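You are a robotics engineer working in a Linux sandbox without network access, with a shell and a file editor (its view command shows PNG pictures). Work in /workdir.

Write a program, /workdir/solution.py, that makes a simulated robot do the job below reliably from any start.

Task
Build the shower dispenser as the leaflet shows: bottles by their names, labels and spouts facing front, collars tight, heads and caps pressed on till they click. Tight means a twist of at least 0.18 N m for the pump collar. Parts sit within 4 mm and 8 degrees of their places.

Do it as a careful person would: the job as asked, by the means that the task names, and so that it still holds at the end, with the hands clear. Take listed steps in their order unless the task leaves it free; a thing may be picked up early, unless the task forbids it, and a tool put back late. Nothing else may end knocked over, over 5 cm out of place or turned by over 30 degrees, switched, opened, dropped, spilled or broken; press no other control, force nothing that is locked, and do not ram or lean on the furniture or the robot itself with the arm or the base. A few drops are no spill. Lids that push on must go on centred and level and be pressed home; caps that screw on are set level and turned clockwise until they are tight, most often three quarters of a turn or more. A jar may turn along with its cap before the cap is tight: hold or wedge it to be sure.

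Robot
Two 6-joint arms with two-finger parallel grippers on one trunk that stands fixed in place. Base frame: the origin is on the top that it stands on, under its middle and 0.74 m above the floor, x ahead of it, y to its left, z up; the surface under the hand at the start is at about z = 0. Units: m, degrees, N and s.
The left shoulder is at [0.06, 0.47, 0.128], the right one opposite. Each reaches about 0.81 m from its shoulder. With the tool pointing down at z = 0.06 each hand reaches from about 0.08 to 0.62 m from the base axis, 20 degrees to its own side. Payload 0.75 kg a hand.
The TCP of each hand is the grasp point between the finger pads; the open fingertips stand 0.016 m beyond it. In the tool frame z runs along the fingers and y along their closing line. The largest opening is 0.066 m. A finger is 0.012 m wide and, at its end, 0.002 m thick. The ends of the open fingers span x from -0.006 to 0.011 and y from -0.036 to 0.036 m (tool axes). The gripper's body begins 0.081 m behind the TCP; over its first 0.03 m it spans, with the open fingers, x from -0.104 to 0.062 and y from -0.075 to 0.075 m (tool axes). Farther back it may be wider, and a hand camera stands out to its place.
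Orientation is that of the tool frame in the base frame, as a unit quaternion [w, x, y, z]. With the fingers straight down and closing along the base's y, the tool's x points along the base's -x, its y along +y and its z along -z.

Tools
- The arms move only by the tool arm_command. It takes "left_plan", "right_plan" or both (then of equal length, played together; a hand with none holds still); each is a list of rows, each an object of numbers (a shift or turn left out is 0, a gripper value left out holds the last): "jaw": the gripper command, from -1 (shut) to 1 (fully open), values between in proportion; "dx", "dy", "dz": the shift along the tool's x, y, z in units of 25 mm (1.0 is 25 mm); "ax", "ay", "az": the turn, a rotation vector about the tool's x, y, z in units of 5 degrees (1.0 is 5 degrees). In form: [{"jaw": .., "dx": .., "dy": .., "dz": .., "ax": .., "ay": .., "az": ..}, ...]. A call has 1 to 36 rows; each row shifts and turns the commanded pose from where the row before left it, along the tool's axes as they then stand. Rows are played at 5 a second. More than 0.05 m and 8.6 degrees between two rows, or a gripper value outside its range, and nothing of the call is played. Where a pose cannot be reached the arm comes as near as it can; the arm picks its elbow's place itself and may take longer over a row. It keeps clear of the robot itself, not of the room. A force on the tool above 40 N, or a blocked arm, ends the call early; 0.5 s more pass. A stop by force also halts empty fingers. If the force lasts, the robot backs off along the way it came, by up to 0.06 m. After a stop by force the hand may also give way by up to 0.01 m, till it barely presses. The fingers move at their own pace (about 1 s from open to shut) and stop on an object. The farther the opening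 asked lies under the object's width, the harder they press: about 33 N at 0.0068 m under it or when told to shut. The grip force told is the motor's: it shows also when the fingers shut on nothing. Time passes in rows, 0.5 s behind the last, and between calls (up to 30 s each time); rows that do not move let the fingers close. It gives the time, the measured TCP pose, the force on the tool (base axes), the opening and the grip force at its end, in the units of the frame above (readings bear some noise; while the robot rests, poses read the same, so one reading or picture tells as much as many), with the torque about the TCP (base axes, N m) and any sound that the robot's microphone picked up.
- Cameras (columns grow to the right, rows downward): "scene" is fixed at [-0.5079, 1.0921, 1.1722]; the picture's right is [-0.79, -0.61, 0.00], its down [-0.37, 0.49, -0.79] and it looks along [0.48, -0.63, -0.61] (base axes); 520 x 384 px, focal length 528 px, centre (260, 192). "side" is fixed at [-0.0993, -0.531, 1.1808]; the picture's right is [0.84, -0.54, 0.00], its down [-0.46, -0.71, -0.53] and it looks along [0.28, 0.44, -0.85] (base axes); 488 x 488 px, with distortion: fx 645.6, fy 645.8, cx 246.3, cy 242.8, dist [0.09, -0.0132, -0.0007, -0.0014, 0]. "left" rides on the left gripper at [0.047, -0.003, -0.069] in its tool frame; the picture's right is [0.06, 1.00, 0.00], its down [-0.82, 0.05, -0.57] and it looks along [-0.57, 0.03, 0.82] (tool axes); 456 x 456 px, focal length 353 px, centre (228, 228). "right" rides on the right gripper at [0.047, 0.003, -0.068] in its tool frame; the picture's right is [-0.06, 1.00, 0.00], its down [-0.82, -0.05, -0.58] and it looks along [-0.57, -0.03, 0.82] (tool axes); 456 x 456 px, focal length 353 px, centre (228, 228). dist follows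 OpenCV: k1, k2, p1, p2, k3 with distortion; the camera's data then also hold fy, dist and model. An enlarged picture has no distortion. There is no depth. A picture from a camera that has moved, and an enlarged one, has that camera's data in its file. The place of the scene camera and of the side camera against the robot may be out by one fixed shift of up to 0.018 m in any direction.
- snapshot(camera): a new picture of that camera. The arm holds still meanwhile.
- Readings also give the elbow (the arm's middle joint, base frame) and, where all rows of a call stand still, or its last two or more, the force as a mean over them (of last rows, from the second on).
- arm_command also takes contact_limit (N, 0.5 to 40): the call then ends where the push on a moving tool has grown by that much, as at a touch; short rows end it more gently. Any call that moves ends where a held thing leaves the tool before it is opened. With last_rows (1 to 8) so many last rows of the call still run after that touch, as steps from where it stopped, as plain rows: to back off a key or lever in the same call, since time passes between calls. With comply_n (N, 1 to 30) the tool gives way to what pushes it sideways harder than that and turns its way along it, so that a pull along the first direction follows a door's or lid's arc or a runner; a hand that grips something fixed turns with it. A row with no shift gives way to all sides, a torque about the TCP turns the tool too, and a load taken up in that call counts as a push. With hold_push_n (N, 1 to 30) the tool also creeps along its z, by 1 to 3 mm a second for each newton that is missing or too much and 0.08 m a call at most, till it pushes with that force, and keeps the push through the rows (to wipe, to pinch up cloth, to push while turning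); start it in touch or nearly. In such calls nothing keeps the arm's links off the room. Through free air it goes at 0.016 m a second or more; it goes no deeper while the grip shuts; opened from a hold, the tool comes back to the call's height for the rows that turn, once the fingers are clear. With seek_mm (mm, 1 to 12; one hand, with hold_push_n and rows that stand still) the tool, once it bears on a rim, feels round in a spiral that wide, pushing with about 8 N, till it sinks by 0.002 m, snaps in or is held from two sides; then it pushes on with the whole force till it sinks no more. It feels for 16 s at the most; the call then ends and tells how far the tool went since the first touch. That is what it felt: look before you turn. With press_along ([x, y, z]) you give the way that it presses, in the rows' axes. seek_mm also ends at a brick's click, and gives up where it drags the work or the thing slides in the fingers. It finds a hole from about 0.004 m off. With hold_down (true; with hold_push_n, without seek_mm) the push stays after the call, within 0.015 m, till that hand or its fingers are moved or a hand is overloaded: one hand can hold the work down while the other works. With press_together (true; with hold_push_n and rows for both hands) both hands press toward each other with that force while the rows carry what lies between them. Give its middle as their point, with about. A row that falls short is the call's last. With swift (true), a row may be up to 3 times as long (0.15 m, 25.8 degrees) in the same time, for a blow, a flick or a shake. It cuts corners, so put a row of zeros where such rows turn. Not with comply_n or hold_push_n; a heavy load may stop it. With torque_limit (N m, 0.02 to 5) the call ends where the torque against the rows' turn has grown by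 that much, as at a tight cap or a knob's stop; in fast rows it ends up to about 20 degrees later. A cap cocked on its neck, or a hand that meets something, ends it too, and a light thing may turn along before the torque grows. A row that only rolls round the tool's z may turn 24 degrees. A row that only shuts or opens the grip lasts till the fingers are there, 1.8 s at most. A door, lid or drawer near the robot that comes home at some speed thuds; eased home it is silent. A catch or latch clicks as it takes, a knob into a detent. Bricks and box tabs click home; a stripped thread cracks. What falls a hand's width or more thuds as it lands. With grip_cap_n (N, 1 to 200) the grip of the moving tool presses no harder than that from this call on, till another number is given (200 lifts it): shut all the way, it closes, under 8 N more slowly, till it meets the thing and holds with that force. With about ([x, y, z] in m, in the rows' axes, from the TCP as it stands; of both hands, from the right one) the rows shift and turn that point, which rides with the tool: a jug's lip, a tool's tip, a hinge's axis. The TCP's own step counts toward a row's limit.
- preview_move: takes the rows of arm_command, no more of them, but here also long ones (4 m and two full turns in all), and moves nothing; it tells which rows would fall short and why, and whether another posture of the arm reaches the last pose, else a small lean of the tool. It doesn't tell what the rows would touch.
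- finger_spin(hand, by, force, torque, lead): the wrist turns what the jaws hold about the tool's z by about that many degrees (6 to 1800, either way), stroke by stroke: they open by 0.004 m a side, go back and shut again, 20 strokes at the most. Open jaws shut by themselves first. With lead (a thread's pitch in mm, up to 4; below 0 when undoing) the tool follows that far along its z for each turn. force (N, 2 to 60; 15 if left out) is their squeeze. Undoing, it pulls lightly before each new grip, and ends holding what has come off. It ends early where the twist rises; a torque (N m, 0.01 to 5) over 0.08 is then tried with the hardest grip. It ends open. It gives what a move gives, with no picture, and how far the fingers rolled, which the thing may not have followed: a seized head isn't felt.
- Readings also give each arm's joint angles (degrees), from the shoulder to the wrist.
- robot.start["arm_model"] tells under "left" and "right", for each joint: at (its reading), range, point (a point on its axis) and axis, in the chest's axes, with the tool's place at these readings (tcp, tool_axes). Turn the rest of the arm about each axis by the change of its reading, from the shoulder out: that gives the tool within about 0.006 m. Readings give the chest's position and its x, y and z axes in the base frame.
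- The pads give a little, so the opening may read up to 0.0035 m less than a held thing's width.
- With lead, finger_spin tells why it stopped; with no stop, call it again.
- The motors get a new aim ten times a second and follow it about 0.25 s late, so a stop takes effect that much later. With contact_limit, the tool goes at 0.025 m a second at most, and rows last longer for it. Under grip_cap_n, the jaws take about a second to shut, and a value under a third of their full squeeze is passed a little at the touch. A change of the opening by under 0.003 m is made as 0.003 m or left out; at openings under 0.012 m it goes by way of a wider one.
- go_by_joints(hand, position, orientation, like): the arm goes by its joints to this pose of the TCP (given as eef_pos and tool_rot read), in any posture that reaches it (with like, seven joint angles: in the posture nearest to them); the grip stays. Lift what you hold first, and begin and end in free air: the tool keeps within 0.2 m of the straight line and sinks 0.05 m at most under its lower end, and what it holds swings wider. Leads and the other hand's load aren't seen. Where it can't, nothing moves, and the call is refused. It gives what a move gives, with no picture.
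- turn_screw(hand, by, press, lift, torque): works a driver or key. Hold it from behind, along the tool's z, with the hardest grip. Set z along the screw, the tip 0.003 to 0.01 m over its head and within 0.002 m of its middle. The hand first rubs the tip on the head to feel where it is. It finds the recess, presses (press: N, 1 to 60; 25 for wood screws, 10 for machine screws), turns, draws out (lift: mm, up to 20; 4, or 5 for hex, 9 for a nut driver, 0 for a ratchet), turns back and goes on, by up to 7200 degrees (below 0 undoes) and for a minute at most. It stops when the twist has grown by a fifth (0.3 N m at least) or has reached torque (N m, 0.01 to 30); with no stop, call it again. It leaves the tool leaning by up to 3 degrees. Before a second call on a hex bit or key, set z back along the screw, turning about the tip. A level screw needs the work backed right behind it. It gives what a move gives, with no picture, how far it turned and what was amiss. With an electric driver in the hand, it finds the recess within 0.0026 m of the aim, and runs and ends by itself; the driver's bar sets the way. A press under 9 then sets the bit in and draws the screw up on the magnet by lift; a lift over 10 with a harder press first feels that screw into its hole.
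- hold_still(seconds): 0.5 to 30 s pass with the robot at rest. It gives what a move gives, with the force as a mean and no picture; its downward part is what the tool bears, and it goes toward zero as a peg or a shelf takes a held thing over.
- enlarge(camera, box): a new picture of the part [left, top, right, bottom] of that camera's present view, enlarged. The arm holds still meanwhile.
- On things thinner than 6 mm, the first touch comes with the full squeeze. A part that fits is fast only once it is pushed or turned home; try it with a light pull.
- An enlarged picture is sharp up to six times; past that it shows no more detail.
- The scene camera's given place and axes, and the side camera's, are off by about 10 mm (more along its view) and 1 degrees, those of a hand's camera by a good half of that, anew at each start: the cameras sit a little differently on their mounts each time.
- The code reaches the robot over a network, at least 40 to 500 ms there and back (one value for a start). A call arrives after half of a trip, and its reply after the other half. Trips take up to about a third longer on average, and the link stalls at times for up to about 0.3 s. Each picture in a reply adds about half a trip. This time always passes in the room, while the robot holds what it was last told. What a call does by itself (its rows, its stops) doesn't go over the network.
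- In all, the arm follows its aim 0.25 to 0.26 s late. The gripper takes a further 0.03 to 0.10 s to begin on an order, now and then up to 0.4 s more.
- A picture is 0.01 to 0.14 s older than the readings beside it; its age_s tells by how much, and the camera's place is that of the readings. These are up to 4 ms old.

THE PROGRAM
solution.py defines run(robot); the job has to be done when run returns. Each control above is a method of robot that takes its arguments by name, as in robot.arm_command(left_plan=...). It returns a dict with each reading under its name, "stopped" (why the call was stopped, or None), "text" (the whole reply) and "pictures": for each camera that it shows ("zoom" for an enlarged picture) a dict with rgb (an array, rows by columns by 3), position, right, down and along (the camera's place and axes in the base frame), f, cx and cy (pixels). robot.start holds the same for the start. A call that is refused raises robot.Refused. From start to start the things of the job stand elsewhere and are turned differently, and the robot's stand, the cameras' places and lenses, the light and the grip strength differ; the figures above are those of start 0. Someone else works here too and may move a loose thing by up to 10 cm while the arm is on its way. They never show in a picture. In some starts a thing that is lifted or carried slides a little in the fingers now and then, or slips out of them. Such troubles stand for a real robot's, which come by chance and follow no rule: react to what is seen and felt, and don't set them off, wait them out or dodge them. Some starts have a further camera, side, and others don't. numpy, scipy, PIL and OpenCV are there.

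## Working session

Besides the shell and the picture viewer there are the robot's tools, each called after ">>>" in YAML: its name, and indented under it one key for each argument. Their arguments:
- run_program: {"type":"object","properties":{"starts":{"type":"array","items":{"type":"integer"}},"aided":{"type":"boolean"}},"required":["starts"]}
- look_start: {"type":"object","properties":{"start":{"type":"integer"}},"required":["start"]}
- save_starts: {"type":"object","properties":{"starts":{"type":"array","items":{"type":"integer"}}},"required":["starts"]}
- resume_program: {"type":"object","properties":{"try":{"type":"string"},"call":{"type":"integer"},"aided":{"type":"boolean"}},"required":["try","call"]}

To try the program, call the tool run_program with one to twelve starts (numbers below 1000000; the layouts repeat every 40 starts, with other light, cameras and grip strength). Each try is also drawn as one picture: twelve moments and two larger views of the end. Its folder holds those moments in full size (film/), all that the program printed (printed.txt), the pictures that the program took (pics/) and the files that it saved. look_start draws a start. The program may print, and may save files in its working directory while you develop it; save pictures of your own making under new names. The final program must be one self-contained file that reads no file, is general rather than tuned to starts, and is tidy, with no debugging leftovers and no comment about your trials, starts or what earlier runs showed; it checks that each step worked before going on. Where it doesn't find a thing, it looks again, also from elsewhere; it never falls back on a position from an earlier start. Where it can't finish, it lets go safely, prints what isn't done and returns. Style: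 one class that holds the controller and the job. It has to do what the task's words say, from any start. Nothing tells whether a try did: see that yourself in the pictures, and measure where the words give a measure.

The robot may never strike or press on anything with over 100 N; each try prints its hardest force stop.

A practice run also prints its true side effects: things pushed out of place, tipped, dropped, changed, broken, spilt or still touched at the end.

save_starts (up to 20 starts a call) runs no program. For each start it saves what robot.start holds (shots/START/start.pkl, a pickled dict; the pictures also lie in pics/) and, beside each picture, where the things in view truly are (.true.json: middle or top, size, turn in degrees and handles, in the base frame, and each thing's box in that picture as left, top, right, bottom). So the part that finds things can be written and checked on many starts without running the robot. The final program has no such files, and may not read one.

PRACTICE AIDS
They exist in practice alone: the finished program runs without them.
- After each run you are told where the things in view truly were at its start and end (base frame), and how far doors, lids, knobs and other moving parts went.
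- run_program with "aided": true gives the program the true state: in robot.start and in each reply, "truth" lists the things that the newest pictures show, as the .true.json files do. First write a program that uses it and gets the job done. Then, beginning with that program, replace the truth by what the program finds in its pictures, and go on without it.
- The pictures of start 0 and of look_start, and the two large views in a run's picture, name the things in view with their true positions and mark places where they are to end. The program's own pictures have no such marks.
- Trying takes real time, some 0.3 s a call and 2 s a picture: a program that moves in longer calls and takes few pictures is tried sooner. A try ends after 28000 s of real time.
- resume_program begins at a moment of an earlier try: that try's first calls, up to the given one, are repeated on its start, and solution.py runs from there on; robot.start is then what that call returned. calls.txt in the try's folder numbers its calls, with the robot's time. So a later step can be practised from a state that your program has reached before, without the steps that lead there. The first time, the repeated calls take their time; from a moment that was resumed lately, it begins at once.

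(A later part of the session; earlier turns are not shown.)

```bash
cd /workdir && cat src/35_motion.py src/37_planning.py
```

```text
# ------------------------------------------------------------------ motion

OPEN, JAW_ROOM = 0.066, 0.016
JITTER = np.array([0.06, 0.05, 0.08, 0.2, 0.2, 0.2])  # degrees of change that do not count as a move
# The robot stops solving for its joints once it is near; a shiver of the wrist makes it finish.
SHIVER = [{"az": 0.15}, {"az": -0.3}, {"az": 0.15}]
REST = [{"dz": 0.0}]
STIFFNESS = np.array([0.72, 4.0, 8.0, 1.0, 1.7, 0.3])  # N m per degree, for each joint


def make_arm(name, start):
    side = 1 if name == "left" else -1
    pose = read_pose(start, name)
    arm = Record(name=name, side=side, shoulder=np.array([0.06, 0.47 * side, 0.128]),
                 mount=inverse(pose) @ camera_frame(start["pictures"][name]), error=0 * ERROR_SPREAD,
                 sightings=[], direction=np.zeros(6), bias=np.zeros(6), opening=OPEN, held=None,
                 parked=False)
    arm.q = arm.command = backward(at(*-arm.shoulder) @ pose)
    return arm


def lead(q, direction):
    """Degrees by which each joint's command must lead it, against gravity and friction."""
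    upper, fore = np.sin(np.radians([q[1] + CRANK, q[1] + q[2]]))
    gravity = np.array([0, -1.0 * (upper + 0.6 * fore), -0.35 * fore, 0, 0, 0])
    return gravity + direction * [0.07, 0.62 + 0.5 * upper, 0.26, 0.03, 0.08, 0.0]


def start_afresh(arm):
    """Take an arm that hangs free to be commanded to where it is."""
    arm.bias, arm.command = np.zeros(6), arm.q + lead(arm.q, arm.direction)


def outlook(arm, inward, radius, height, lean=0.0):
    """Posture with the arm swung inward by so many degrees and the hand looking outward."""
    swing = -arm.side * inward
    return backward(turn(2, swing) @ hand_pose((radius, 0, height - arm.shoulder[2]), 0, lean))


def straight(arm, start, end):
    """Postures that take the tool along a line."""
    step = untwist(inverse(start) @ end)
    count = 2 + int(norm(step[:3]) / 0.02)
    return [motor_angles(arm, start @ twist(step * t)) for t in np.linspace(0, 1, count)[1:]]


def paced(way, speed):
    """One posture per row along a way, easing in and out."""
    way = np.array(way)
    steps = np.diff(way, axis=0)
    effort = []
    for q, step in zip(way, steps):
        rates = [untwist(inverse(forward(q + t * step)) @ forward(q + (t + 0.01) * step)) * 100
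                 for t in (0, 0.5, 1)]
        effort.append(max(max(norm(rate[:3]) * 5 / speed, norm(rate[3:]) / 0.11) for rate in rates))
    marks = np.cumsum([0] + effort)
    count = int(marks[-1]) + 2
    pace = np.r_[0.5, np.ones(count - 2), 0.5]
    return np.array([np.interp(np.cumsum(pace) * marks[-1] / pace.sum(), marks, joint)
                     for joint in way.T]).T


def row(start, end):
    step = untwist(inverse(forward(start)) @ forward(end))
    values = np.r_[step[:3] / 0.025, np.degrees(step[3:]) / 5]
    return dict(zip(("dx", "dy", "dz", "ax", "ay", "az"), values.tolist()))


def short_rows(start, end):
    """Rows from one posture to another, none of them longer than a row may be."""
    step = untwist(inverse(forward(start)) @ forward(end))
    if norm(step[:3]) < 0.048 and math.degrees(norm(step[3:])) < 8.3:
        return [row(start, end)]
    return short_rows(start, (start + end) / 2) + short_rows((start + end) / 2, end)


def gaze(arm, target, roll, lean, distance, lowest, aim=27):
    """A posture from which the camera sees target, aim degrees off the line of the fingers."""
    toward = bearing(target - arm.shoulder)
    sight = arm.mount[:3, 3] + distance * turn(1, -aim)[:3, 2]
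    for more in range(0, 70, 3):
        pose = hand_pose(target, toward + roll, lean + more, toward) @ at(*-sight)
        pose[2, 3] = max(pose[2, 3], lowest)
        if within_reach(motor_angles(arm, pose)):
            return motor_angles(arm, pose)
    return None


# ---------------------------------------------------------------- planning

# Balls (x, y, z, radius in the tool's frame) that amply cover the hand's rail, cameras and wrist.
HAND_BALLS = np.array([*[(x, y, -0.1, 0.026) for x in (-0.012, 0.012) for y in np.linspace(-0.06, 0.06, 7)],
                       (0.052, 0, -0.08, 0.022), (0.045, 0, -0.105, 0.026), (-0.045, 0, -0.12, 0.031),
                       (-0.08, 0, -0.12, 0.038), (0, 0, -0.15, 0.05), (0, 0, -0.2, 0.046)])
SPARE = 0.007  # by so much the balls are larger than they need be
PADS = np.array([0.0033, 0, 0.0113])  # where the fingers hold a part, in the tool's frame
TIPS = FINGER_TIP.mean(0) * [1, 0, 1]
WOUND_BACK = -155  # the wrist's angle at the start of a stroke


def grasp(kind, heading, lean):
    """The tool's pose in the frame of a part; at heading 0 the fingers close along its x."""
    pads = kind.tip + 0.005 * (math.cos(math.radians(lean)) + abs(math.sin(math.radians(lean))))
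    return hand_pose((0, 0, pads), heading + 90, lean) @ at(*-PADS)


def eased(in_hand):
    """A part's pose in the hand, swung back as far as the hand needs to stay clear of the table."""
    lean = bearing([-in_hand[2, 2], in_hand[0, 2]])
    return at(*PADS) @ turn(1, lean - np.clip(lean, -42, 42)) @ at(*-PADS) @ in_hand


def poke(arm, point):
    """The most upright pose of the tool that has the tips of the shut fingers on a point."""
    toward = bearing(point - arm.shoulder)
    for lean in range(0, 45, 3):
        pose = hand_pose(point, toward + 90 * arm.side, lean, toward) @ at(*-TIPS)
        if motor_angles(arm, at(z=0.03) @ pose)[2] > 42:
            break
    return pose


def over_top(arm, part):
    """The posture from which a seated part is looked at before it is pressed."""
    return motor_angles(arm, at(z=0.03) @ poke(arm, apply(part.pose, (0, 0, part.kind.form.bounds[1, 2]))))


def on_axis(arm, part, height=0.04):
    """Upright over a collar, with the fingertips so high over its foot and the wrist wound back."""
    point = part.pose[:3, 3] + [0, 0, height + TIPS[2]]
    return np.r_[motor_angles(arm, hand_pose(point, bearing(point - arm.shoulder)))[:5], WOUND_BACK]


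def bearing_down(arm, q, force):
    """The posture to aim at for the fingers, held up at q, to press down with a force."""
    return q - np.degrees(jacobian(arm, q, PADS)[2]) * force / STIFFNESS


def arm_balls(arm, q, opening):
    """Balls that cover the forearm, the hand and its fingers, in the room."""
    balls = [HAND_BALLS]
    for side in (1, -1):
        tip, root = finger_corners(opening, side)
        balls += [np.c_[tip + t * (root - tip), np.zeros(4)] for t in (0, 0.2, 0.45, 0.7, 1)]
        balls += [[(0, side * (opening / 2 + 0.016), z, 0.024)] for z in (-0.05, -0.072)]
    balls = np.vstack(balls)
    balls[:, :3] = apply(tool_pose(arm, q), balls[:, :3])
    elbow = (stand_pose(arm, arm.error) @ elbow_pose(q + arm.error[OFFSETS]))[:3, 3]
    return np.vstack([balls, np.linspace(balls[len(HAND_BALLS) - 1], [*elbow, 0.046], 7)[1:]])


def clearances(obstacles, balls):
    """For each set of balls, its least distance from the obstacles."""
    flat = np.reshape(balls, (-1, 4))
    gaps = np.ones(len(flat))
    for form, pose in obstacles:
        points = apply(inverse(pose), flat[:, :3])
        near = ((points > form.bounds[0] - 0.08) & (points < form.bounds[1] + 0.08)).all(1)
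        gaps[near] = np.minimum(gaps[near], distance(form, points[near]) - flat[near, 3])
    return gaps.reshape(len(balls), -1).min(1) if len(balls) else gaps


def holds(arms, kind, pose, lift, obstacles):
    """The ways to hold a part that stands at pose and to lift it, the best of each sort.

    A part that is taken by a hold of one sort can be set down by any other of that sort.
    """
    found = []
    for arm, heading, lean in itertools.product(arms, kind.headings, range(-40, 41, 10)):
        if norm(pose[:2, 3] - arm.shoulder[:2]) < 0.75:
            tool = pose @ grasp(kind, heading, lean)
            low = motor_angles(arm, tool)
            if within_reach(low) and within_reach(high := motor_angles(arm, at(z=lift) @ tool)):
                strain = (max(0, 55 - high[2], low[2] - 140) / 30 + abs(low[3]) / 150
                          + max(0, 35 - low[4]) / 20 + max(0, abs(low[5]) - 130) / 60)
                found.append(Record(arm=arm, heading=heading, lean=lean, q=low, cost=(lean / 30) ** 2 + strain,
                                    sort=(arm.name, heading % kind.period, lean), allowed=None))
    balls = np.array([arm_balls(hold.arm, hold.q, kind.width + JAW_ROOM) for hold in found])
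    for hold, cover, gap in zip(found, balls, clearances(obstacles, balls)):
        cover[:, 3] = (cover[:, 3] - SPARE).clip(0)
        free = gap > 0.001 or gap > -SPARE and clearances(obstacles, [cover])[0] > 0.001
        hold.cost += (max(0, 0.008 - gap) / 0.004) ** 2 if free else np.inf
    return {hold.sort: hold for hold in sorted(found, key=lambda hold: -hold.cost) if hold.cost < np.inf}


def pairs(first, second):
    """All pairs of holds of one sort with their cost, the cheapest first."""
    return sorted(((first[sort].cost + second[sort].cost, first[sort], second[sort])
                   for sort in first if sort in second), key=lambda pair: pair[0])


def free_spots(arms, kind, obstacles):
    """Poses in which a part could be put down on the table between the arms, the handiest first."""
    yaws = range(0, min(kind.period, 360), 45)
    spots = [at(x, y, 0, yaw) for x in np.arange(0.1, 0.45, 0.04) for y in np.arange(-0.32, 0.33, 0.04)
             for yaw in yaws]
    body = filling(kind.form, 0.008)
    gaps = clearances(obstacles, [np.c_[apply(spot, body), np.zeros(len(body))] for spot in spots])
    ranks = [max(norm(spot[:2, 3] - arm.shoulder[:2]) for arm in arms) - 2 * min(gap, 0.06)
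             for spot, gap in zip(spots, gaps)]
    return [spots[i] for i in np.argsort(ranks) if gaps[i] > 0.025]


def gaps_along(arm, postures, obstacles):
    """For each posture, the least distance of the arm and its load from the obstacles."""
    return clearances(obstacles, [
        np.vstack([arm_balls(arm, q, arm.opening), np.pad(apply(tool_pose(arm, q), load(arm)), [(0, 0), (0, 1)])])
        for q in postures])


def load(arm):
    """Points that cover what an arm holds, in the tool's frame."""
    if not arm.held:
        return np.zeros((0, 3))
    spans = [np.linspace(low, high, 2 + int((high - low) / 0.012)) for low, high in arm.held.kind.form.bounds.T]
    return apply(arm.held.in_hand, np.reshape(np.meshgrid(*spans), (3, -1)).T)


def raised(arm, q, height):
    """Postures that take the tool straight up to a height, as far as the arm allows."""
    tool = tool_pose(arm, q)
    way = straight(arm, tool, at(z=max(height - tool[2, 3], 0)) @ tool)
    return [np.clip(posture, LOWEST, HIGHEST) for posture in way]


def route(arm, goal, obstacles):
    """A way from the arm's posture to another: up, across and down, clear of the obstacles."""
    hang = load(arm)[:, 2].max(initial=TIPS[2])
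    across = apart(tool_pose(arm, arm.q), tool_pose(arm, goal)) + 0.002 * abs(goal - arm.q)[3:].max()
    scored = []
    for height, tuck in itertools.product((0, 0.14, 0.2, 0.25, 0.3), (0, 0.5)):
        if height or across < 0.06:
            up, down = raised(arm, arm.q, height + hang), raised(arm, goal, height + hang)[::-1]
            middle = (up[-1] + down[0]) / 2
            middle[[1, 2, 4]] += tuck * (outlook(arm, 0, 0.25, min(height + hang, 0.32)) - middle)[[1, 2, 4]]
            way = [*up, middle, *down, goal]
            steps = [*up, *np.linspace(up[-1], middle, 12), *np.linspace(middle, down[0], 12), *down]
            gaps = gaps_along(arm, steps, obstacles)
            risk = ((0.03 - gaps[len(up):-len(down)]).clip(0) / 0.01) ** 2
            scored.append((risk.max() + 10 * (gaps.min() < 0.002) + 3 * height + tuck, way))
            if scored[-1][0] < 3 * height + tuck + 0.1:
                break
    return min(scored, key=lambda item: item[0])[1]
```

```bash
cd /workdir && sed -n 1,420p src/40_job.py
```

```text
# --------------------------------------------------------------------- job

THREAD_PITCH, TIGHT = 0.003, 0.19  # m per turn; N m over the twist of free running
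NUDGES = np.array([(0.0015, 0), (0, 0.0015), (0.003, 0)])  # along the tool's x and y, to find a seat


class Builder:
    """Drives the arms and builds the dispenser. A step that fails raises RuntimeError."""

    def __init__(self, robot):
        self.robot = robot
        self.reading = robot.start
        self.arms = [make_arm(name, robot.start) for name in ("left", "right")]
        self.fixtures = [(MAST, np.eye(4))] + [(ARM_FOOT, at(*arm.shoulder[:2])) for arm in self.arms]
        self.base = np.eye(4)
        self.views, self.parts, self.sounds = [], [], []

    # -- moving

    def send(self, arm, rows, may_stop=False, **options):
        """Play rows; tells whether they ran to their end."""
        for first in range(0, len(rows), 36):
            try:
                self.note(self.robot.arm_command(**{arm.name + "_plan": rows[first:first + 36]}, **options))
            except self.robot.Refused:
                start_afresh(arm)
                raise
            stopped = self.reading["stopped"]
            if stopped:
                arm.command = arm.q
            if arm.held and (arm.opening < arm.held.kind.width - 0.005 or "left the tool" in (stopped or "")):
                part, arm.held = arm.held, None
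                part.pose, part.lost = self.tool(arm) @ part.in_hand, True
                raise RuntimeError(f"the {part.kind.name} slipped out of the fingers")
            if stopped and not may_stop:
                raise RuntimeError(stopped)
            if stopped:
                return False
        return True

    def note(self, reading):
        self.reading = reading
        if reading.get("heard"):
            self.sounds.append(str(reading["heard"]))
        for arm in self.arms:
            arm.q = backward(at(*-arm.shoulder) @ read_pose(reading, arm.name))
            arm.opening = reading[arm.name + "_gripper_width"]

    def clicked(self, since):
        """Whether something has snapped home, and not come off again, after so many sounds."""
        sounds = " ".join(self.sounds[since:])
        return max(sounds.rfind("snap"), sounds.rfind("click")) > sounds.rfind("pop")

    def tool(self, arm):
        return tool_pose(arm, arm.q)

    def follow(self, arm, way, speed=0.17, ending=REST, learn=0.7, **options):
        """Move through postures; what is missed at the end corrects the commands that follow."""
        rows, last = [], arm.q
        for q in paced([arm.q, *way], speed):
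            moved = abs(q - last) > JITTER
            arm.direction = np.where(moved, np.sign(q - last), arm.direction)
            last = np.where(moved, q, last)
            command = q + arm.bias + lead(q, arm.direction)
            rows += short_rows(arm.command, command)
            arm.command = command
        done = self.send(arm, rows + ending, **options)
        if done:
            arm.bias = (arm.bias + learn * (way[-1] - arm.q).clip(-1.5, 1.5)).clip(-4, 4)
        return done

    def glide(self, arm, pose, speed=0.06, **options):
        return self.follow(arm, straight(arm, self.tool(arm), pose), speed, SHIVER + REST, **options)

    def settle(self, arm, pose, tolerance=0.0006):
        """Come to a pose exactly; tells whether the way down to it was free."""
        bias, held_up = arm.bias, 0
        for tries in range(8):
            self.glide(arm, pose)
            off = (self.tool(arm) - pose)[:3, 3]
            held_up = held_up + off[2] if off[2] > 0.0018 else 0
            if held_up > 0.009:
                arm.bias = bias
                return False
            if norm(off * [1, 1, 0.4]) < tolerance * max(1, tries / 2):
                break
        return True

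    def travel(self, arm, q):
        self.make_room(arm)
        arm.parked = False
        self.follow(arm, route(arm, q, self.obstacles()))

    def make_room(self, arm):
        self.park(self.arms[arm is self.arms[0]])

    def park(self, arm):
        """Take an arm out of the way; it ends on a pose given outright, from which later rows count."""
        if not arm.parked:
            q = outlook(arm, 15, 0.2, 0.28)
            self.follow(arm, route(arm, q, self.obstacles()))
            pose = at(*arm.shoulder) @ forward(q)
            quaternion = np.roll(Rotation.from_matrix(pose[:3, :3]).as_quat(), 1)
            self.note(self.robot.go_by_joints(hand=arm.name, position=pose[:3, 3].tolist(),
                                              orientation=quaternion.tolist()))
            arm.command, arm.bias, arm.parked = q, np.zeros(6), True

    def set_jaw(self, arm, opening, force=200):
        self.send(arm, [{"jaw": float(np.clip(2 * opening / OPEN - 1, -1, 1))}], grip_cap_n=force)

    def nearer_arm(self, pose):
        return min(self.arms, key=lambda arm: norm(pose[:2, 3] - arm.shoulder[:2]))

    # -- looking

    def obstacles(self, *without):
        hidden_parts = [arm.held for arm in self.arms] + list(without)
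        return self.fixtures + [(BASE, self.base)] + [
            (part.kind.form, part.pose) for part in self.parts
            if not part.lost and not any(part is other for other in hidden_parts)]

    def seated(self):
        return [part for part in self.parts if part.seat is not None]

    def assembly(self):
        return joined([(BASE, np.zeros(3))]
                      + [(part.kind.form, apply(part.seat, (0, 0, part.proud))) for part in self.seated()])

    def look(self, arm):
        picture = self.robot.snapshot(camera=arm.name)["pictures"][arm.name]
        return make_view(arm, picture, arm.opening)

    def look_from(self, arm, postures):
        """Views from postures that lie high over everything."""
        views = []
        for q in postures:
            if q is not None:
                if views or not self.parts:
                    self.follow(arm, [q])
                else:
                    self.travel(arm, q)
                views.append(self.look(arm))
        return views

    def survey(self, arm):
        """Look over the arm's side of the table, and learn the arm's errors from the base."""
        arm.parked = False
        views = self.look_from(arm, [outlook(arm, inward, 0.17, 0.3, -8) for inward in (-12, 25, 62, 100)]
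                               + [outlook(arm, inward, 0.33, 0.3) for inward in (85, 65)])
        arm.sightings = [sight_fingers(arm, views)]
        calibrate(arm, self.base)
        guess, view = spot_base([place_view(view) for view in views[-2:]])
        if arm is self.arms[0]:
            self.base = guess
        target = guess[:3, 3] + [-0.02, 0, 0.02]
        close = self.look_from(arm, [
            gaze(arm, target, arm.side * roll, lean, distance, 0.2)
            for roll, lean, distance in ((150, 20, 0.33), (80, 10, 0.33), (0, 0, 0.31),
                                         (0, 25, 0.4), (-80, 10, 0.33), (-155, 35, 0.36))])
        for rough, batch in ((True, [view] + close), (False, views + close)):
            fits = [sight_base(view, spot_base([view])[0] if rough else self.base, rough) for view in batch]
            arm.sightings[1:] = [sighting(view.q, view, found) for view, found in zip(batch, fits)
                                 if found.quality > 0.55 and found.count > 130]
            calibrate(arm, self.base)
            if arm is self.arms[0]:
                self.base = at(*-arm.error[STAND][:2]) @ self.base
            calibrate(arm, self.base)
            for view in views + close:
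                place_view(view)
        self.views += views + close
        self.views += self.look_from(arm, [outlook(arm, inward, 0.31, 0.3) for inward in (42, 20, -2)])
        self.park(arm)

    def prepare(self):
        for arm in self.arms:
            self.park(arm)
        for arm in self.arms:
            self.survey(arm)
        shift = np.mean([arm.error[STAND] for arm in self.arms], 0) * [1, 1, 0]
        self.base = at(*-shift) @ self.base
        for arm in self.arms:
            calibrate(arm, self.base)
        for view in self.views:
            place_view(view)

    def scan(self):
        """Fresh views of the whole table, from other places than the survey's."""
        return [view for arm in self.arms for view in self.look_from(
            arm, [outlook(arm, inward, 0.2, 0.3) for inward in (-20, 10, 45, 80, 105)]
            + [outlook(arm, inward, 0.42, 0.28, 10) for inward in (75, 55, 35, 15)])]

    def look_around(self, arm, pose, rolls=(-70, 0, 70)):
        target = pose[:3, 3] * [1, 1, 0]
        return self.look_from(arm, [gaze(arm, target, roll, 0, 0.38, 0.22, 22) for roll in rolls])

    def take_stock(self):
        """Find everything on the table, the large things first."""
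        self.parts = []
        for kind in (LEAFLET_STAND, PUMP_RACK, SHOWER_GEL, SHAMPOO, CONDITIONER, LOCK_BAR, DRIP_GRID,
                     PUMP_COLLAR, PUMP_HEAD, LOCK_CAP):
            count = len(kind.seats) or 1
            poses = find(self.views, kind, self.obstacles(), count)
            if len(poses) < count:
                self.views = self.scan()
                poses += find(self.views, kind, self.obstacles() + [(kind.form, pose) for pose in poses],
                              count - len(poses))
            for pose in poses + [None] * (count - len(poses)):
                self.parts.append(make_part(kind, pose))
            if kind is PUMP_RACK:
                rack = self.parts[-1]
                self.parts += [make_part(SOAP_PUMP, None if rack.lost else rack.pose @ hole, rack, hole)
                               for hole in RACK_HOLES]
        for part in self.parts:
            if part.kind.form is BOTTLE and not part.lost:
                self.read_label(part, self.views)

    def read_label(self, part, views):
        """Turn a bottle's pose so that its front is the side with the label."""
        arm, views, tried = self.nearer_arm(part.pose), list(views), []
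        target = apply(part.pose, (0, 0, 0.045))
        rolls = [wrap(bearing((part.pose @ side)[:, 0]) - bearing(target - arm.shoulder)) for side in SIDES]
        while True:
            marks = label_marks(views, part.pose, self.obstacles(part))
            if marks.max() > 0.5 or (marks.max() >= 0 and (marks < -0.25).sum() == 3):
                break
            untried = [(aside, side) for aside in (0, 35, -35) for side in np.argsort(np.abs(rolls))
                       if (aside, side) not in tried and (marks[side] >= -0.25 or marks.max() < 0)]
            if not untried:
                break
            aside, side = untried[0]
            tried.append(untried[0])
            roll = np.clip(wrap(rolls[side] + aside), -160, 160)
            views += self.look_from(arm, [gaze(arm, target, roll, 0, 0.24, 0.18, 30)])
        part.pose = part.pose @ SIDES[marks.argmax()]

    def search(self, part):
        """Find a thing that is not where it was: first near there, then anywhere."""
        thing = part.rack or part
        pumps = [other for other in self.parts if other.rack is thing]
        others, poses = self.obstacles(thing, *pumps), []
        if thing.pose is not None:
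            views = self.look_around(self.nearer_arm(thing.pose), thing.pose)
            region = np.clip(thing.pose[:2, 3] + [[-0.28], [0.28]], *TABLE)
            poses = views and find(views, thing.kind, others, 1, region)
        if not poses:
            views = self.scan()
            poses = find(views, thing.kind, others)
        if not poses:
            raise RuntimeError(f"the {thing.kind.name} is not to be seen")
        if pumps and thing.pose is not None and poses[0][:3, 0] @ thing.pose[:3, 0] < 0:
            poses[0] = poses[0] @ turn(2, 180)
        part.vouched = thing.pose is not None and apart(poses[0], thing.pose) < 0.004
        thing.pose, thing.lost = poses[0], False
        for pump in pumps:
            pump.pose, pump.lost = thing.pose @ pump.hole, False
        if thing.kind.form is BOTTLE:
            self.read_label(thing, views)

    def move_base(self, pose):
        self.base = at(*pose[:2, 3], 0, bearing(pose[:, 0]))
        for part in self.seated():
            part.pose = self.base @ part.seat @ at(z=part.proud)

    def beside_base(self, arm):
        """All that may hide the dispenser from an arm's camera."""
        others = [item for item in self.obstacles(*self.seated()) if item[0] is not BASE]
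        return others + ([(arm.held.kind.form, self.tool(arm) @ arm.held.in_hand)] if arm.held else [])

    def sight_dispenser(self, arm, view):
        """The base's pose as a view has it, or None if the view does not show it near its place."""
        form, others = self.assembly(), self.beside_base(arm)
        found = fit([view], form, self.base, (0.0015, 0.0015, 0.0007, 0.15, 0.15, 0.5), (8, 6, 4, 3, 3), others)
        if found.quality < 0.6:
            wider = refit(view, form, self.base, (0.006, 0.006, 0.0007, 0.15, 0.15, 3), others)
            agreed = apart(wider.pose, found.pose) < 0.003
            found = found if agreed else wider
            if found.quality < (0.38 if agreed else 0.55):
                return None
        if found.count > 150:
            self.move_base(found.pose)
        return found.pose

    def way_is_free(self, arm, shift):
        way = [motor_angles(arm, at(*shift * t) @ self.tool(arm)) for t in np.linspace(0.2, 1, 5)]
        return within_reach(way[-1]) and gaps_along(arm, way, self.obstacles()).min() > 0.008

    def track_base(self, arm, view):
        """The base's pose from over a seat; the hand moves aside if it sees too little."""
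        form, others, tool = self.assembly(), self.beside_base(arm), self.tool(arm)
        shifts = [turn(2, yaw)[:2, 0] * length for length in (0, 0.035, 0.07) for yaw in range(0, 360, 45)]
        shift = max((shift for shift in shifts if not shift.any() or self.way_is_free(arm, shift)),
                    key=lambda shift: min(160, len(visible_edges(view, form, at(*-shift) @ self.base,
                                                                 others).points)))
        if shift.any():
            self.glide(arm, at(*shift) @ tool)
            view = self.look(arm)
        return self.sight_dispenser(arm, view)

    def find_base(self, arm):
        """Look for the base from high up, after it has been moved."""
        form, found = self.assembly(), []
        for roll, lean in ((0, 10), (70, 10), (-70, 10), (0, 30)):
            q = gaze(arm, apply(self.base, (-0.02, 0, 0.04)), roll, lean, 0.38, 0.3, 18)
            for view in self.look_from(arm, [q]):
                others = self.beside_base(arm)
                starts = slide(view, form, [at(x, y) @ self.base @ turn(2, yaw) for yaw in range(-36, 37, 3)
                                            for x in (-0.08, 0, 0.08) for y in (-0.08, 0, 0.08)],
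                               np.eye(3)[:2], 0.04, others)
                found += [best_fit(view, form, [], start, (0.003, 0.003, 0.0007, 0.15, 0.15, 2), others)
                          for start in starts[:4]]
            best = max(found, key=lambda match: (match.quality - 0.4) * match.count, default=None)
            if best and best.quality > 0.5 and best.count > 150:
                return self.move_base(best.pose)
        raise RuntimeError("the base is not to be seen")

    def check_grip(self, arm, view):
        """See how the held part sits in the fingers."""
        part, tool = arm.held, self.tool(arm)
        part.in_hand = inverse(tool) @ in_fingers(view, part.kind, tool, part.in_hand).pose

    # -- handling

    def allows(self, arm, q):
        """Whether the robot, which keeps clear of itself, would go to a posture."""
        self.make_room(arm)
        way = np.linspace(arm.command, q, 9)
        preview = self.robot.preview_move(**{arm.name + "_plan": [row(*step) for step in zip(way, way[1:])]})
        return "last pose" not in preview["text"]

    def has_room(self, arm, tool, gap=-SPARE):
        """Whether the arm could bring its load down to a pose of the tool and let go there."""
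        low, high = (motor_angles(arm, at(z=rise) @ tool) for rise in (0, arm.held.kind.entry + 0.01))
        balls = arm_balls(arm, low, arm.opening + 0.01)
        return (within_reach(low, 2) and within_reach(high, np.array([2, 2, 10, 2, 2, 2]))
                and all(z > radius for _, _, z, radius in balls if radius)
                and clearances(self.obstacles(), [balls])[0] > gap and self.allows(arm, low))

    def landing(self, arm, poses, in_hand):
        """The first of some poses at which an arm can set down what it holds."""
        for pose in poses:
            if self.has_room(arm, pose @ inverse(in_hand), 0.002):
                return pose
        raise RuntimeError(f"the {arm.held.kind.name} cannot be set down as it is held")

    def best_pair(self, starts, ends, limit):
        """The cheapest pair of holds that the robot allows, if it costs less than limit."""
        for cost, *pair in pairs(starts, ends):
            if cost >= limit:
                break
            for hold in pair:
                if hold.allowed is None:
                    hold.allowed = self.allows(hold.arm, hold.q)
            if all(hold.allowed for hold in pair):
                return cost, pair
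        return np.inf, None

    def plan(self, part, goal):
        """A hold to take a part by, how it is turned when set down, and where: at goal or on the way."""
        kind, others = part.kind, self.obstacles(part)
        here = holds(self.arms, kind, part.pose, kind.entry + 0.03, others)
        there = holds(self.arms, kind, goal, kind.lift, others)
        for sort, hold in here.items():
            hold.cost += 0.3 * part.tried.count(sort)
        for hold in there.values():
            hold.cost += 6 * (kind.form is BOTTLE and hold.lean < -10)  # the camera would see only its top
        (least, chosen), place, detour = self.best_pair(here, there, np.inf), goal, 2 if kind.clicks else 5
        if least > detour + 1:
            stations = free_spots(self.arms, kind, others)[:40]
            if kind is SOAP_PUMP:
                stations = [self.base @ seat for seat in kind.seats if self.in_seat(seat) is None]
            for station in stations:
                between = holds(self.arms, kind, station, kind.entry + 0.03, others)
                cost, pair = self.best_pair(here, between, least - detour)
                cost += detour + self.best_pair(between, there, least - detour - cost)[0] if pair else 0
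                if cost < least:
                    least, chosen, place = cost, pair, station
                if least < detour + 1.5:
                    break
        if chosen is None:
            raise RuntimeError(f"no arm can bring the {kind.name} to its place")
        part.tried.append(chosen[0].sort)
        return chosen[0], turn(2, chosen[1].heading - chosen[0].heading), place

    def still_there(self, view, part, slack):
        """Whether a view shows a part about where it is thought to be; its pose is brought up to date."""
        others, before = self.obstacles(part), part.pose
        found = examine(view, part.kind, before, others, slack)
        doubtful = found.sure < 0.45 or abs(overhang(view, part.kind, found.pose, others)) > 0.005
        part.lost = doubtful and not (part.vouched and found.quality > 0.5)
        if not part.lost:
            part.pose = found.pose
        return not part.lost and apart(part.pose, before) < 0.008

    def take(self, part, hold, lift=True):
        """Grip a part and lift it. Tells whether it was still where the hold was planned for."""
        arm, kind = hold.arm, part.kind
        grip = grasp(kind, hold.heading, hold.lean)
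        clear = kind.form.bounds[1, 2] - kind.tip
        self.set_jaw(arm, OPEN)
        self.travel(arm, motor_angles(arm, part.pose @ grip @ at(z=-max(0.05, clear + 0.015))))
        for slack, back in ((0.004, min(clear, 0.03) + 0.006), (0.0015, 0.006)):
            if not self.still_there(self.look(arm), part, slack):
                return False
            if back < 0.01:
                self.set_jaw(arm, kind.width + JAW_ROOM)
            self.glide(arm, part.pose @ grip @ at(z=-back))
        near = norm((self.tool(arm) - part.pose @ grip)[:3, 3]) < 0.012
        if not (near and self.settle(arm, part.pose @ grip, 0.0008)):
            raise RuntimeError(f"the fingers met something over the {kind.name}")
        self.set_jaw(arm, kind.width - 0.01)
        view = self.look(arm)
        if not -0.004 < arm.opening - kind.width < 0.002 or (
                not part.vouched and abs(overhang(view, kind, part.pose, self.obstacles(part))) > 0.009):
            part.lost = True
            raise RuntimeError(f"the fingers did not close on the middle of the {kind.name}")
        missed = untwist(inverse(self.tool(arm)) @ part.pose @ grip) * [1, 0, 1, 0, 1, 0]
        gripped = refit(view, kind.form, self.tool(arm) @ twist(missed) @ inverse(grip),
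                        (0.001, 0.001, 0.0005, 0.3, 0.3, 0.4 * kind.play), self.obstacles(part))
```

```bash
cd /workdir && sed -n 421,800p src/40_job.py
```

```text
        part.in_hand = inverse(self.tool(arm)) @ gripped.pose
        part.rack, part.vouched, arm.held = None, False, part
        for height in (0.008, kind.entry + 0.018) if lift else ():
            self.glide(arm, at(z=height) @ part.pose @ grip)
        return True

    def lower(self, arm, goal, top, bottom):
        """Lower the tool toward a pose in small steps; tells how high over it the tool came to rest."""
        aim = height = before = top
        while aim > bottom - 0.004 and height > bottom + 0.0003:
            aim -= 0.003 if aim - bottom < 0.035 else 0.006
            self.glide(arm, at(z=aim) @ goal, learn=0.3 * (before - height > 0.002))
            before, height = height, self.tool(arm)[2, 3] - goal[2, 3]
            if height - aim > 0.0045 and before - height < 0.0012:
                break
        return height

    def let_go(self, arm, width):
        arm.held = None
        self.follow(arm, [arm.q], learn=0)
        self.set_jaw(arm, width + 0.01)
        self.glide(arm, self.tool(arm) @ at(z=-0.055))
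        self.set_jaw(arm, OPEN)

    def put_down(self, arm, pose):
        """Stand the held part on the table, or hang a pump back in its rack."""
        part, hangs = arm.held, arm.held.kind is SOAP_PUMP

        def goal():
            return pose @ inverse(part.in_hand if hangs else eased(part.in_hand))

        top = 0.008 + FLANGE * hangs
        self.travel(arm, motor_angles(arm, at(z=top + 0.025) @ goal()))
        self.check_grip(arm, self.look(arm))
        self.glide(arm, at(z=top + 0.004) @ goal())
        self.settle(arm, at(z=top) @ goal(), 0.001)
        self.lower(arm, goal(), top, 0)
        part.pose, part.rack = pose, part.home
        self.let_go(arm, part.kind.width)

    def aim(self, arm, seat, base):
        """The tool's pose that has the held part in its seat, from a fresh look at both."""
        part, view = arm.held, self.look(arm)
        self.check_grip(arm, view)
        if part.kind.clicks:
            mouth = detail(self.assembly(), seat[:3, 3] + [0, 0, part.kind.entry], 0.032)
            found = refit(view, mouth, base, (0.001, 0.001, 0.0003, 0, 0, 0), self.beside_base(arm))
            if found.quality > 0.5 and found.count > 12:
                base = found.pose
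        return base @ seat @ inverse(part.in_hand)

    def hover(self, arm, seat):
        """Carry the held part over a seat and sight the base. Tells the base's pose and the seat,
        turned anew if the part has swung in the fingers till the hand has no room there."""
        part, kind, searched = arm.held, arm.held.kind, False
        for _ in range(4):
            self.travel(arm, motor_angles(arm, at(z=kind.lift) @ self.base @ seat @ inverse(part.in_hand)))
            view = self.look(arm)
            self.check_grip(arm, view)
            if not self.has_room(arm, self.base @ seat @ inverse(part.in_hand)):
                turns = [turn(2, yaw) for yaw in sorted(wrap(np.arange(0, 360, kind.period)), key=abs)]
                seat = inverse(self.base) @ self.landing(arm, self.base @ seat @ turns, part.in_hand)
            elif (base := self.track_base(arm, view)) is not None:
                return base, seat
            elif searched:
                return self.base, seat
            else:
                self.find_base(arm)
                searched = True
        raise RuntimeError(f"the {kind.name} does not stay put in the fingers")

    def insert(self, arm, seat):
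        """Bring the held part down into a seat, as far as it goes without force."""
        part, kind = arm.held, arm.held.kind
        for nudge in NUDGES:
            base, seat = self.hover(arm, seat)
            goal = base @ seat @ inverse(part.in_hand)
            self.glide(arm, at(z=kind.lift) @ goal)
            for sign in (0, 1, -1):
                self.glide(arm, at(z=kind.entry + 0.014) @ goal)
                goal = at(*goal[:2, :2] @ nudge * sign) @ self.aim(arm, seat, base)
                if not self.has_room(arm, goal):
                    break
                self.glide(arm, at(z=kind.entry + 0.009) @ goal)
                if self.settle(arm, at(z=kind.entry + 0.005) @ goal):
                    if self.lower(arm, goal, kind.entry + 0.005, kind.rest) < kind.rest + 0.003:
                        return
        raise RuntimeError(f"the {kind.name} does not go into its seat")

    def sits(self, arm, part):
        """Whether a part is seen where it was put; if not, its pose is corrected or it counts as lost."""
        view, kind, socket = self.look(arm), part.kind, inverse(self.base) @ part.pose
        base = self.sight_dispenser(arm, view)
        part.pose = (self.base if base is None else base) @ socket
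        others = self.obstacles(part)
        found = refit(view, kind.form, part.pose, (0.002, 0.002, 0.002, 2, 2, kind.play), others)
        off = untwist(inverse(part.pose @ at(z=kind.tip)) @ found.pose @ at(z=kind.tip))
        off[2] -= np.clip(off[2], -kind.rest, 0)
        beside = [item for item in others if item[0] is not BASE]
        part.lost = found.quality < 0.3 or abs(overhang(view, kind, found.pose, beside)) > 0.009
        if part.lost or norm(off[:3]) > 0.0045 or norm(np.degrees(off[3:]) / [7, 7, max(kind.play, 6)]) > 1:
            part.pose = found.pose
            return False
        return True

    def bring(self, part, seat):
        """Take a part to its seat, by way of other places if need be."""
        kind = part.kind
        for _ in range(6):
            if part.lost:
                self.search(part)
            goal = self.base @ seat
            hold, turned, place = self.plan(part, goal)
            arm, socket = hold.arm, inverse(self.base) @ place
            if not self.take(part, hold):
                continue
            if place is not goal and kind is not SOAP_PUMP:
                self.put_down(arm, place @ turned)
                continue
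            since = len(self.sounds)
            self.insert(arm, socket @ turned)
            part.pose = self.base @ socket @ at(z=kind.rest)
            self.let_go(arm, kind.width)
            part.done = kind.clicks and self.clicked(since)
            if not self.sits(arm, part) and not part.done:
                raise RuntimeError(f"the {kind.name} does not sit in its place")
            if place is goal:
                part.seat, part.proud, part.lost = seat, 0 if part.done else kind.rest, False
                return self.move_base(self.base)
        raise RuntimeError(f"the {kind.name} could not be taken")

    def set_aside(self, part):
        """Move a part that the hands could not get at once the dispenser stands beside it."""
        def handy(pose, limit):
            ways = holds(self.arms, part.kind, pose, part.kind.lift, others)
            return self.best_pair(ways, ways, limit)[1] is not None

        for _ in range(6):
            if part.lost:
                self.search(part)
            others = self.obstacles(part) + [(kind.form, self.base @ seat) for kind in STEPS for seat in kind.seats]
            if handy(part.pose, 8):
                return
            spots = free_spots(self.arms, part.kind, others)
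            hold, turned, place = self.plan(part, next((spot for spot in spots if handy(spot, 2)), spots[0]))
            if self.take(part, hold):
                self.put_down(hold.arm, place @ turned)

    # -- fastening

    def revisit(self, arm, part, viewpoint):
        """Find a seated part from the posture that viewpoint gives for its pose."""
        kind = part.kind
        self.set_jaw(arm, OPEN)
        for searched in (False, True):
            self.travel(arm, viewpoint(arm, part))
            view = self.look(arm)
            self.sight_dispenser(arm, view)
            others = self.obstacles(part)
            found = refit(view, kind.form, part.pose, (0.002, 0.002, 0.002, 1.5, 1.5, kind.play), others)
            if found.quality > 0.45 and contrast(view, kind, found.pose, others) > 0.3:
                part.pose = found.pose
                return
            if not searched:
                self.find_base(arm)
        part.seat, part.lost, part.done = None, True, False
        raise RuntimeError(f"the {kind.name} is no longer on its seat")

    def push(self, arm, touch, travel, since):
        """Push straight down from a pose, harder and harder, till something has clicked and sits flat."""
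        drift = np.zeros(2)
        for force in range(3, 58, 3):
            q = bearing_down(arm, motor_angles(arm, at(*-drift) @ touch), force)
            went = self.follow(arm, [q], 0.03, learn=0, may_stop=True)
            off = (self.tool(arm) - touch)[:3, 3]
            if self.clicked(since) and force >= 24 or not went or off[2] < -travel - 0.005:
                break
            drift = (drift + 0.7 * off[:2]).clip(-0.006, 0.006)

    def press(self, part):
        """Press a cap or a head home with the tips of the shut fingers."""
        arm, kind, since = self.nearer_arm(part.pose), part.kind, len(self.sounds)
        self.revisit(arm, part, over_top)
        touch = poke(arm, apply(part.pose, (0, 0, kind.form.bounds[1, 2])))
        self.set_jaw(arm, 0, 10)
        self.glide(arm, at(z=0.011) @ touch)
        self.settle(arm, at(z=0.005) @ touch)
        self.lower(arm, touch, 0.005, 0.001)
        self.push(arm, touch, kind.rest, since)
        self.follow(arm, [arm.q], learn=0)
        self.glide(arm, at(z=0.03) @ touch)
        self.set_jaw(arm, OPEN)
        if not self.clicked(since):
            raise RuntimeError(f"the {kind.name} did not click")

    def align(self, part):
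        """Turn a head that is home till its spout points to the front."""
        for _ in range(4):
            self.revisit(self.nearer_arm(part.pose), part, over_top)
            askew = bearing((inverse(self.base) @ part.pose)[:, 0])
            if abs(askew) < 5:
                return
            hold = self.plan(part, part.pose)[0]
            if self.take(part, hold, lift=False):
                askew = bearing((inverse(self.base) @ part.pose)[:, 0])
                swing = part.pose @ turn(2, -askew) @ inverse(part.pose)
                self.glide(hold.arm, swing @ self.tool(hold.arm), learn=0)
                self.let_go(hold.arm, part.kind.width)
        raise RuntimeError("the spout does not turn to the front")

    def spin(self, arm, degrees, step):
        """Turn the wrist clockwise, following the thread; tells the twist at the end."""
        count = max(1, round(degrees / step))
        for _ in range(count):
            arm.command = backward(forward(arm.command) @ at(z=THREAD_PITCH * step / 360, yaw=step))
        rows = [{"az": step / 5, "dz": THREAD_PITCH * step / 360 / 0.025}] * count
        self.send(arm, rows, may_stop=True, **({"torque_limit": 0.07} if step > 1 else {}))
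        return -self.tool(arm)[:3, 2] @ self.reading[arm.name + "_ft_torque"]

    def stroke(self, arm):
        """Turn the gripped collar as far as the wrist goes; tells whether it became tight.

        Against a twist the wrist goes in small steps. The fewer of the noisy readings show that
        twist, the higher they have to be."""
        gripped, running, felt, wary = arm.opening, [min(self.spin(arm, 2, 1), 0.1)], [], 0
        while arm.q[5] < 130 + 20 * bool(wary) and arm.opening > gripped - 0.0015 and len(felt) < 12:
            now = self.spin(arm, 2, 1) if wary else self.spin(arm, min(135 - arm.q[5], 48), 3)
            excess = now - max(np.median(running), 0.04)
            felt = felt + [excess] if wary else []
            if any(np.mean(felt[-count:]) > TIGHT + 0.15 / count for count in range(2, len(felt) + 1)):
                return True
            wary = 5 if self.reading["stopped"] or excess > 0.08 else max(wary - 1, 0)
            running += [] if wary else [now]
        return False

    def tighten(self, part):
        """Screw a collar down, stroke by stroke, with the hand upright on its axis."""
        arm, width = self.nearer_arm(part.pose), part.kind.width
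        self.revisit(arm, part, on_axis)
        self.set_jaw(arm, width + 0.009)
        for _ in range(10):
            self.follow(arm, [on_axis(arm, part, 0.02)], ending=SHIVER + REST)
            found = refit(self.look(arm), COLLAR, part.pose, (0.0015, 0.0015, 0.0015, 1, 1, 0), self.obstacles(part))
            if found.quality < 0.5 or apart(found.pose, part.pose) > 0.003:
                raise RuntimeError("the collar has moved")
            part.pose = at(*apply(found.pose, (0, 0, 0.016)) - [0, 0, 0.016])
            if not self.settle(arm, tool_pose(arm, on_axis(arm, part, 0.001)), 0.0008):
                raise RuntimeError("the fingers met something over the collar")
            self.set_jaw(arm, 0)
            if abs(arm.opening - width) > 0.004:
                raise RuntimeError("the fingers did not close on the collar")
            self.follow(arm, [bearing_down(arm, arm.q, 3)], 0.03, learn=0)
            tight = self.stroke(arm)
            part.pose = at(z=-THREAD_PITCH * (arm.q[5] - WOUND_BACK) / 360) @ part.pose
            part.proud = part.pose[2, 3] - part.seat[2, 3]
            self.follow(arm, [arm.q], learn=0)
            self.set_jaw(arm, width + 0.009)
            self.glide(arm, self.tool(arm) @ at(z=-0.045 if tight else -0.02))
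            if tight and part.proud > 0.0035:
                raise RuntimeError("the collar jams before it is down")
            if tight:
                return
        raise RuntimeError("the collar does not get tight")

    # -- the job

    def free_hands(self):
        """After a mishap: back off, and stand down what is held."""
        for arm in self.arms:
            if arm.parked:
                continue
            part = arm.held
            if not part:
                self.set_jaw(arm, arm.opening + 0.008)
            rise = 0.04 + (part.kind.entry if part else 0)
            self.follow(arm, raised(arm, arm.q, min(self.tool(arm)[2, 3] + rise, 0.28)), 0.06, learn=0, may_stop=True)
            start_afresh(arm)
            if part:
                self.check_grip(arm, self.look(arm))
                places, in_hand = free_spots([arm], part.kind, self.obstacles()), eased(part.in_hand)
                if part.kind is SOAP_PUMP:
                    places, in_hand = [part.home.pose @ part.hole], part.in_hand
                turns = [turn(2, yaw) for yaw in range(0, 360, part.kind.period)]
                poses = (place @ turned for place in places for turned in turns)
                self.put_down(arm, self.landing(arm, poses, in_hand))

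    def attempt(self, step, *arguments):
        for tries in range(5):
            try:
                if tries:
                    self.free_hands()
                return step(*arguments)
            except (RuntimeError, self.robot.Refused) as trouble:
                if tries == 4:
                    raise RuntimeError(trouble) from trouble
                print("Trying again:", trouble)

    def in_seat(self, seat):
        return next((part for part in self.parts if part.seat is seat), None)

    def fix(self, part, seat):
        if part.seat is None:
            self.bring(part, seat)
        if part.kind is PUMP_COLLAR:
            self.tighten(part)
        elif part.kind.clicks and not part.done:
            self.press(part)
        part.done, part.proud = True, 0
        self.move_base(self.base)
        if part.kind is PUMP_HEAD:
            self.align(part)

    def install(self, kind, seat):
        loose = [part for part in self.parts if part.kind is kind and part.seat is None]
        part = min(loose, key=lambda part: np.inf if part.lost else apart(part.pose, self.base @ seat))
        self.attempt(self.fix, part, seat)

    def check_labels(self):
        """Look at the bottles from the front, and turn any that shows no label there."""
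        arm, target = self.nearer_arm(self.base), apply(self.base, (-0.023, 0, 0.06))
        roll = wrap(bearing(self.base[:, 0]) - bearing(target - arm.shoulder))
        views = self.look_from(arm, [gaze(arm, target, roll, 0, 0.25, 0.2, 24)])
        for part in self.seated():
            if part.kind.form is BOTTLE and views:
                if label_marks(views, part.pose, self.obstacles(part))[0] < -0.25:
                    self.read_label(part, views)
                if part.pose[:3, 0] @ self.base[:3, 0] < 0.7:
                    part.seat, part.done = None, False

    def steps_left(self):
        return [(kind, seat) for kind in STEPS for seat in kind.seats
                if not any(part.seat is seat and part.done for part in self.parts)]

    def assemble(self, kinds):
        for kind, seat in self.steps_left():
            if kind in kinds:
                self.install(kind, seat)

    def build(self):
        self.attempt(self.prepare)
        self.attempt(self.take_stock)
        for part in self.parts:
            if part.kind in (LOCK_CAP, PUMP_COLLAR, PUMP_HEAD) and not part.lost:
                self.attempt(self.set_aside, part)
        self.assemble([DRIP_GRID, *BOTTLES])
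        self.attempt(self.check_labels)
        self.assemble(STEPS)

    def withdraw(self):
        if any(arm.held for arm in self.arms):
            self.free_hands()
        for arm in self.arms:
            self.park(arm)

    def work(self):
        for phase in (self.build, lambda: self.attempt(self.withdraw)):
            try:
                phase()
            except RuntimeError as trouble:
                print("Giving up:", trouble)
        left = [kind.name for kind, _ in self.steps_left()]
        print("Not fitted: " + ", ".join(left) if left else "The dispenser is built.")


def run(robot):
    Builder(robot).work()
```

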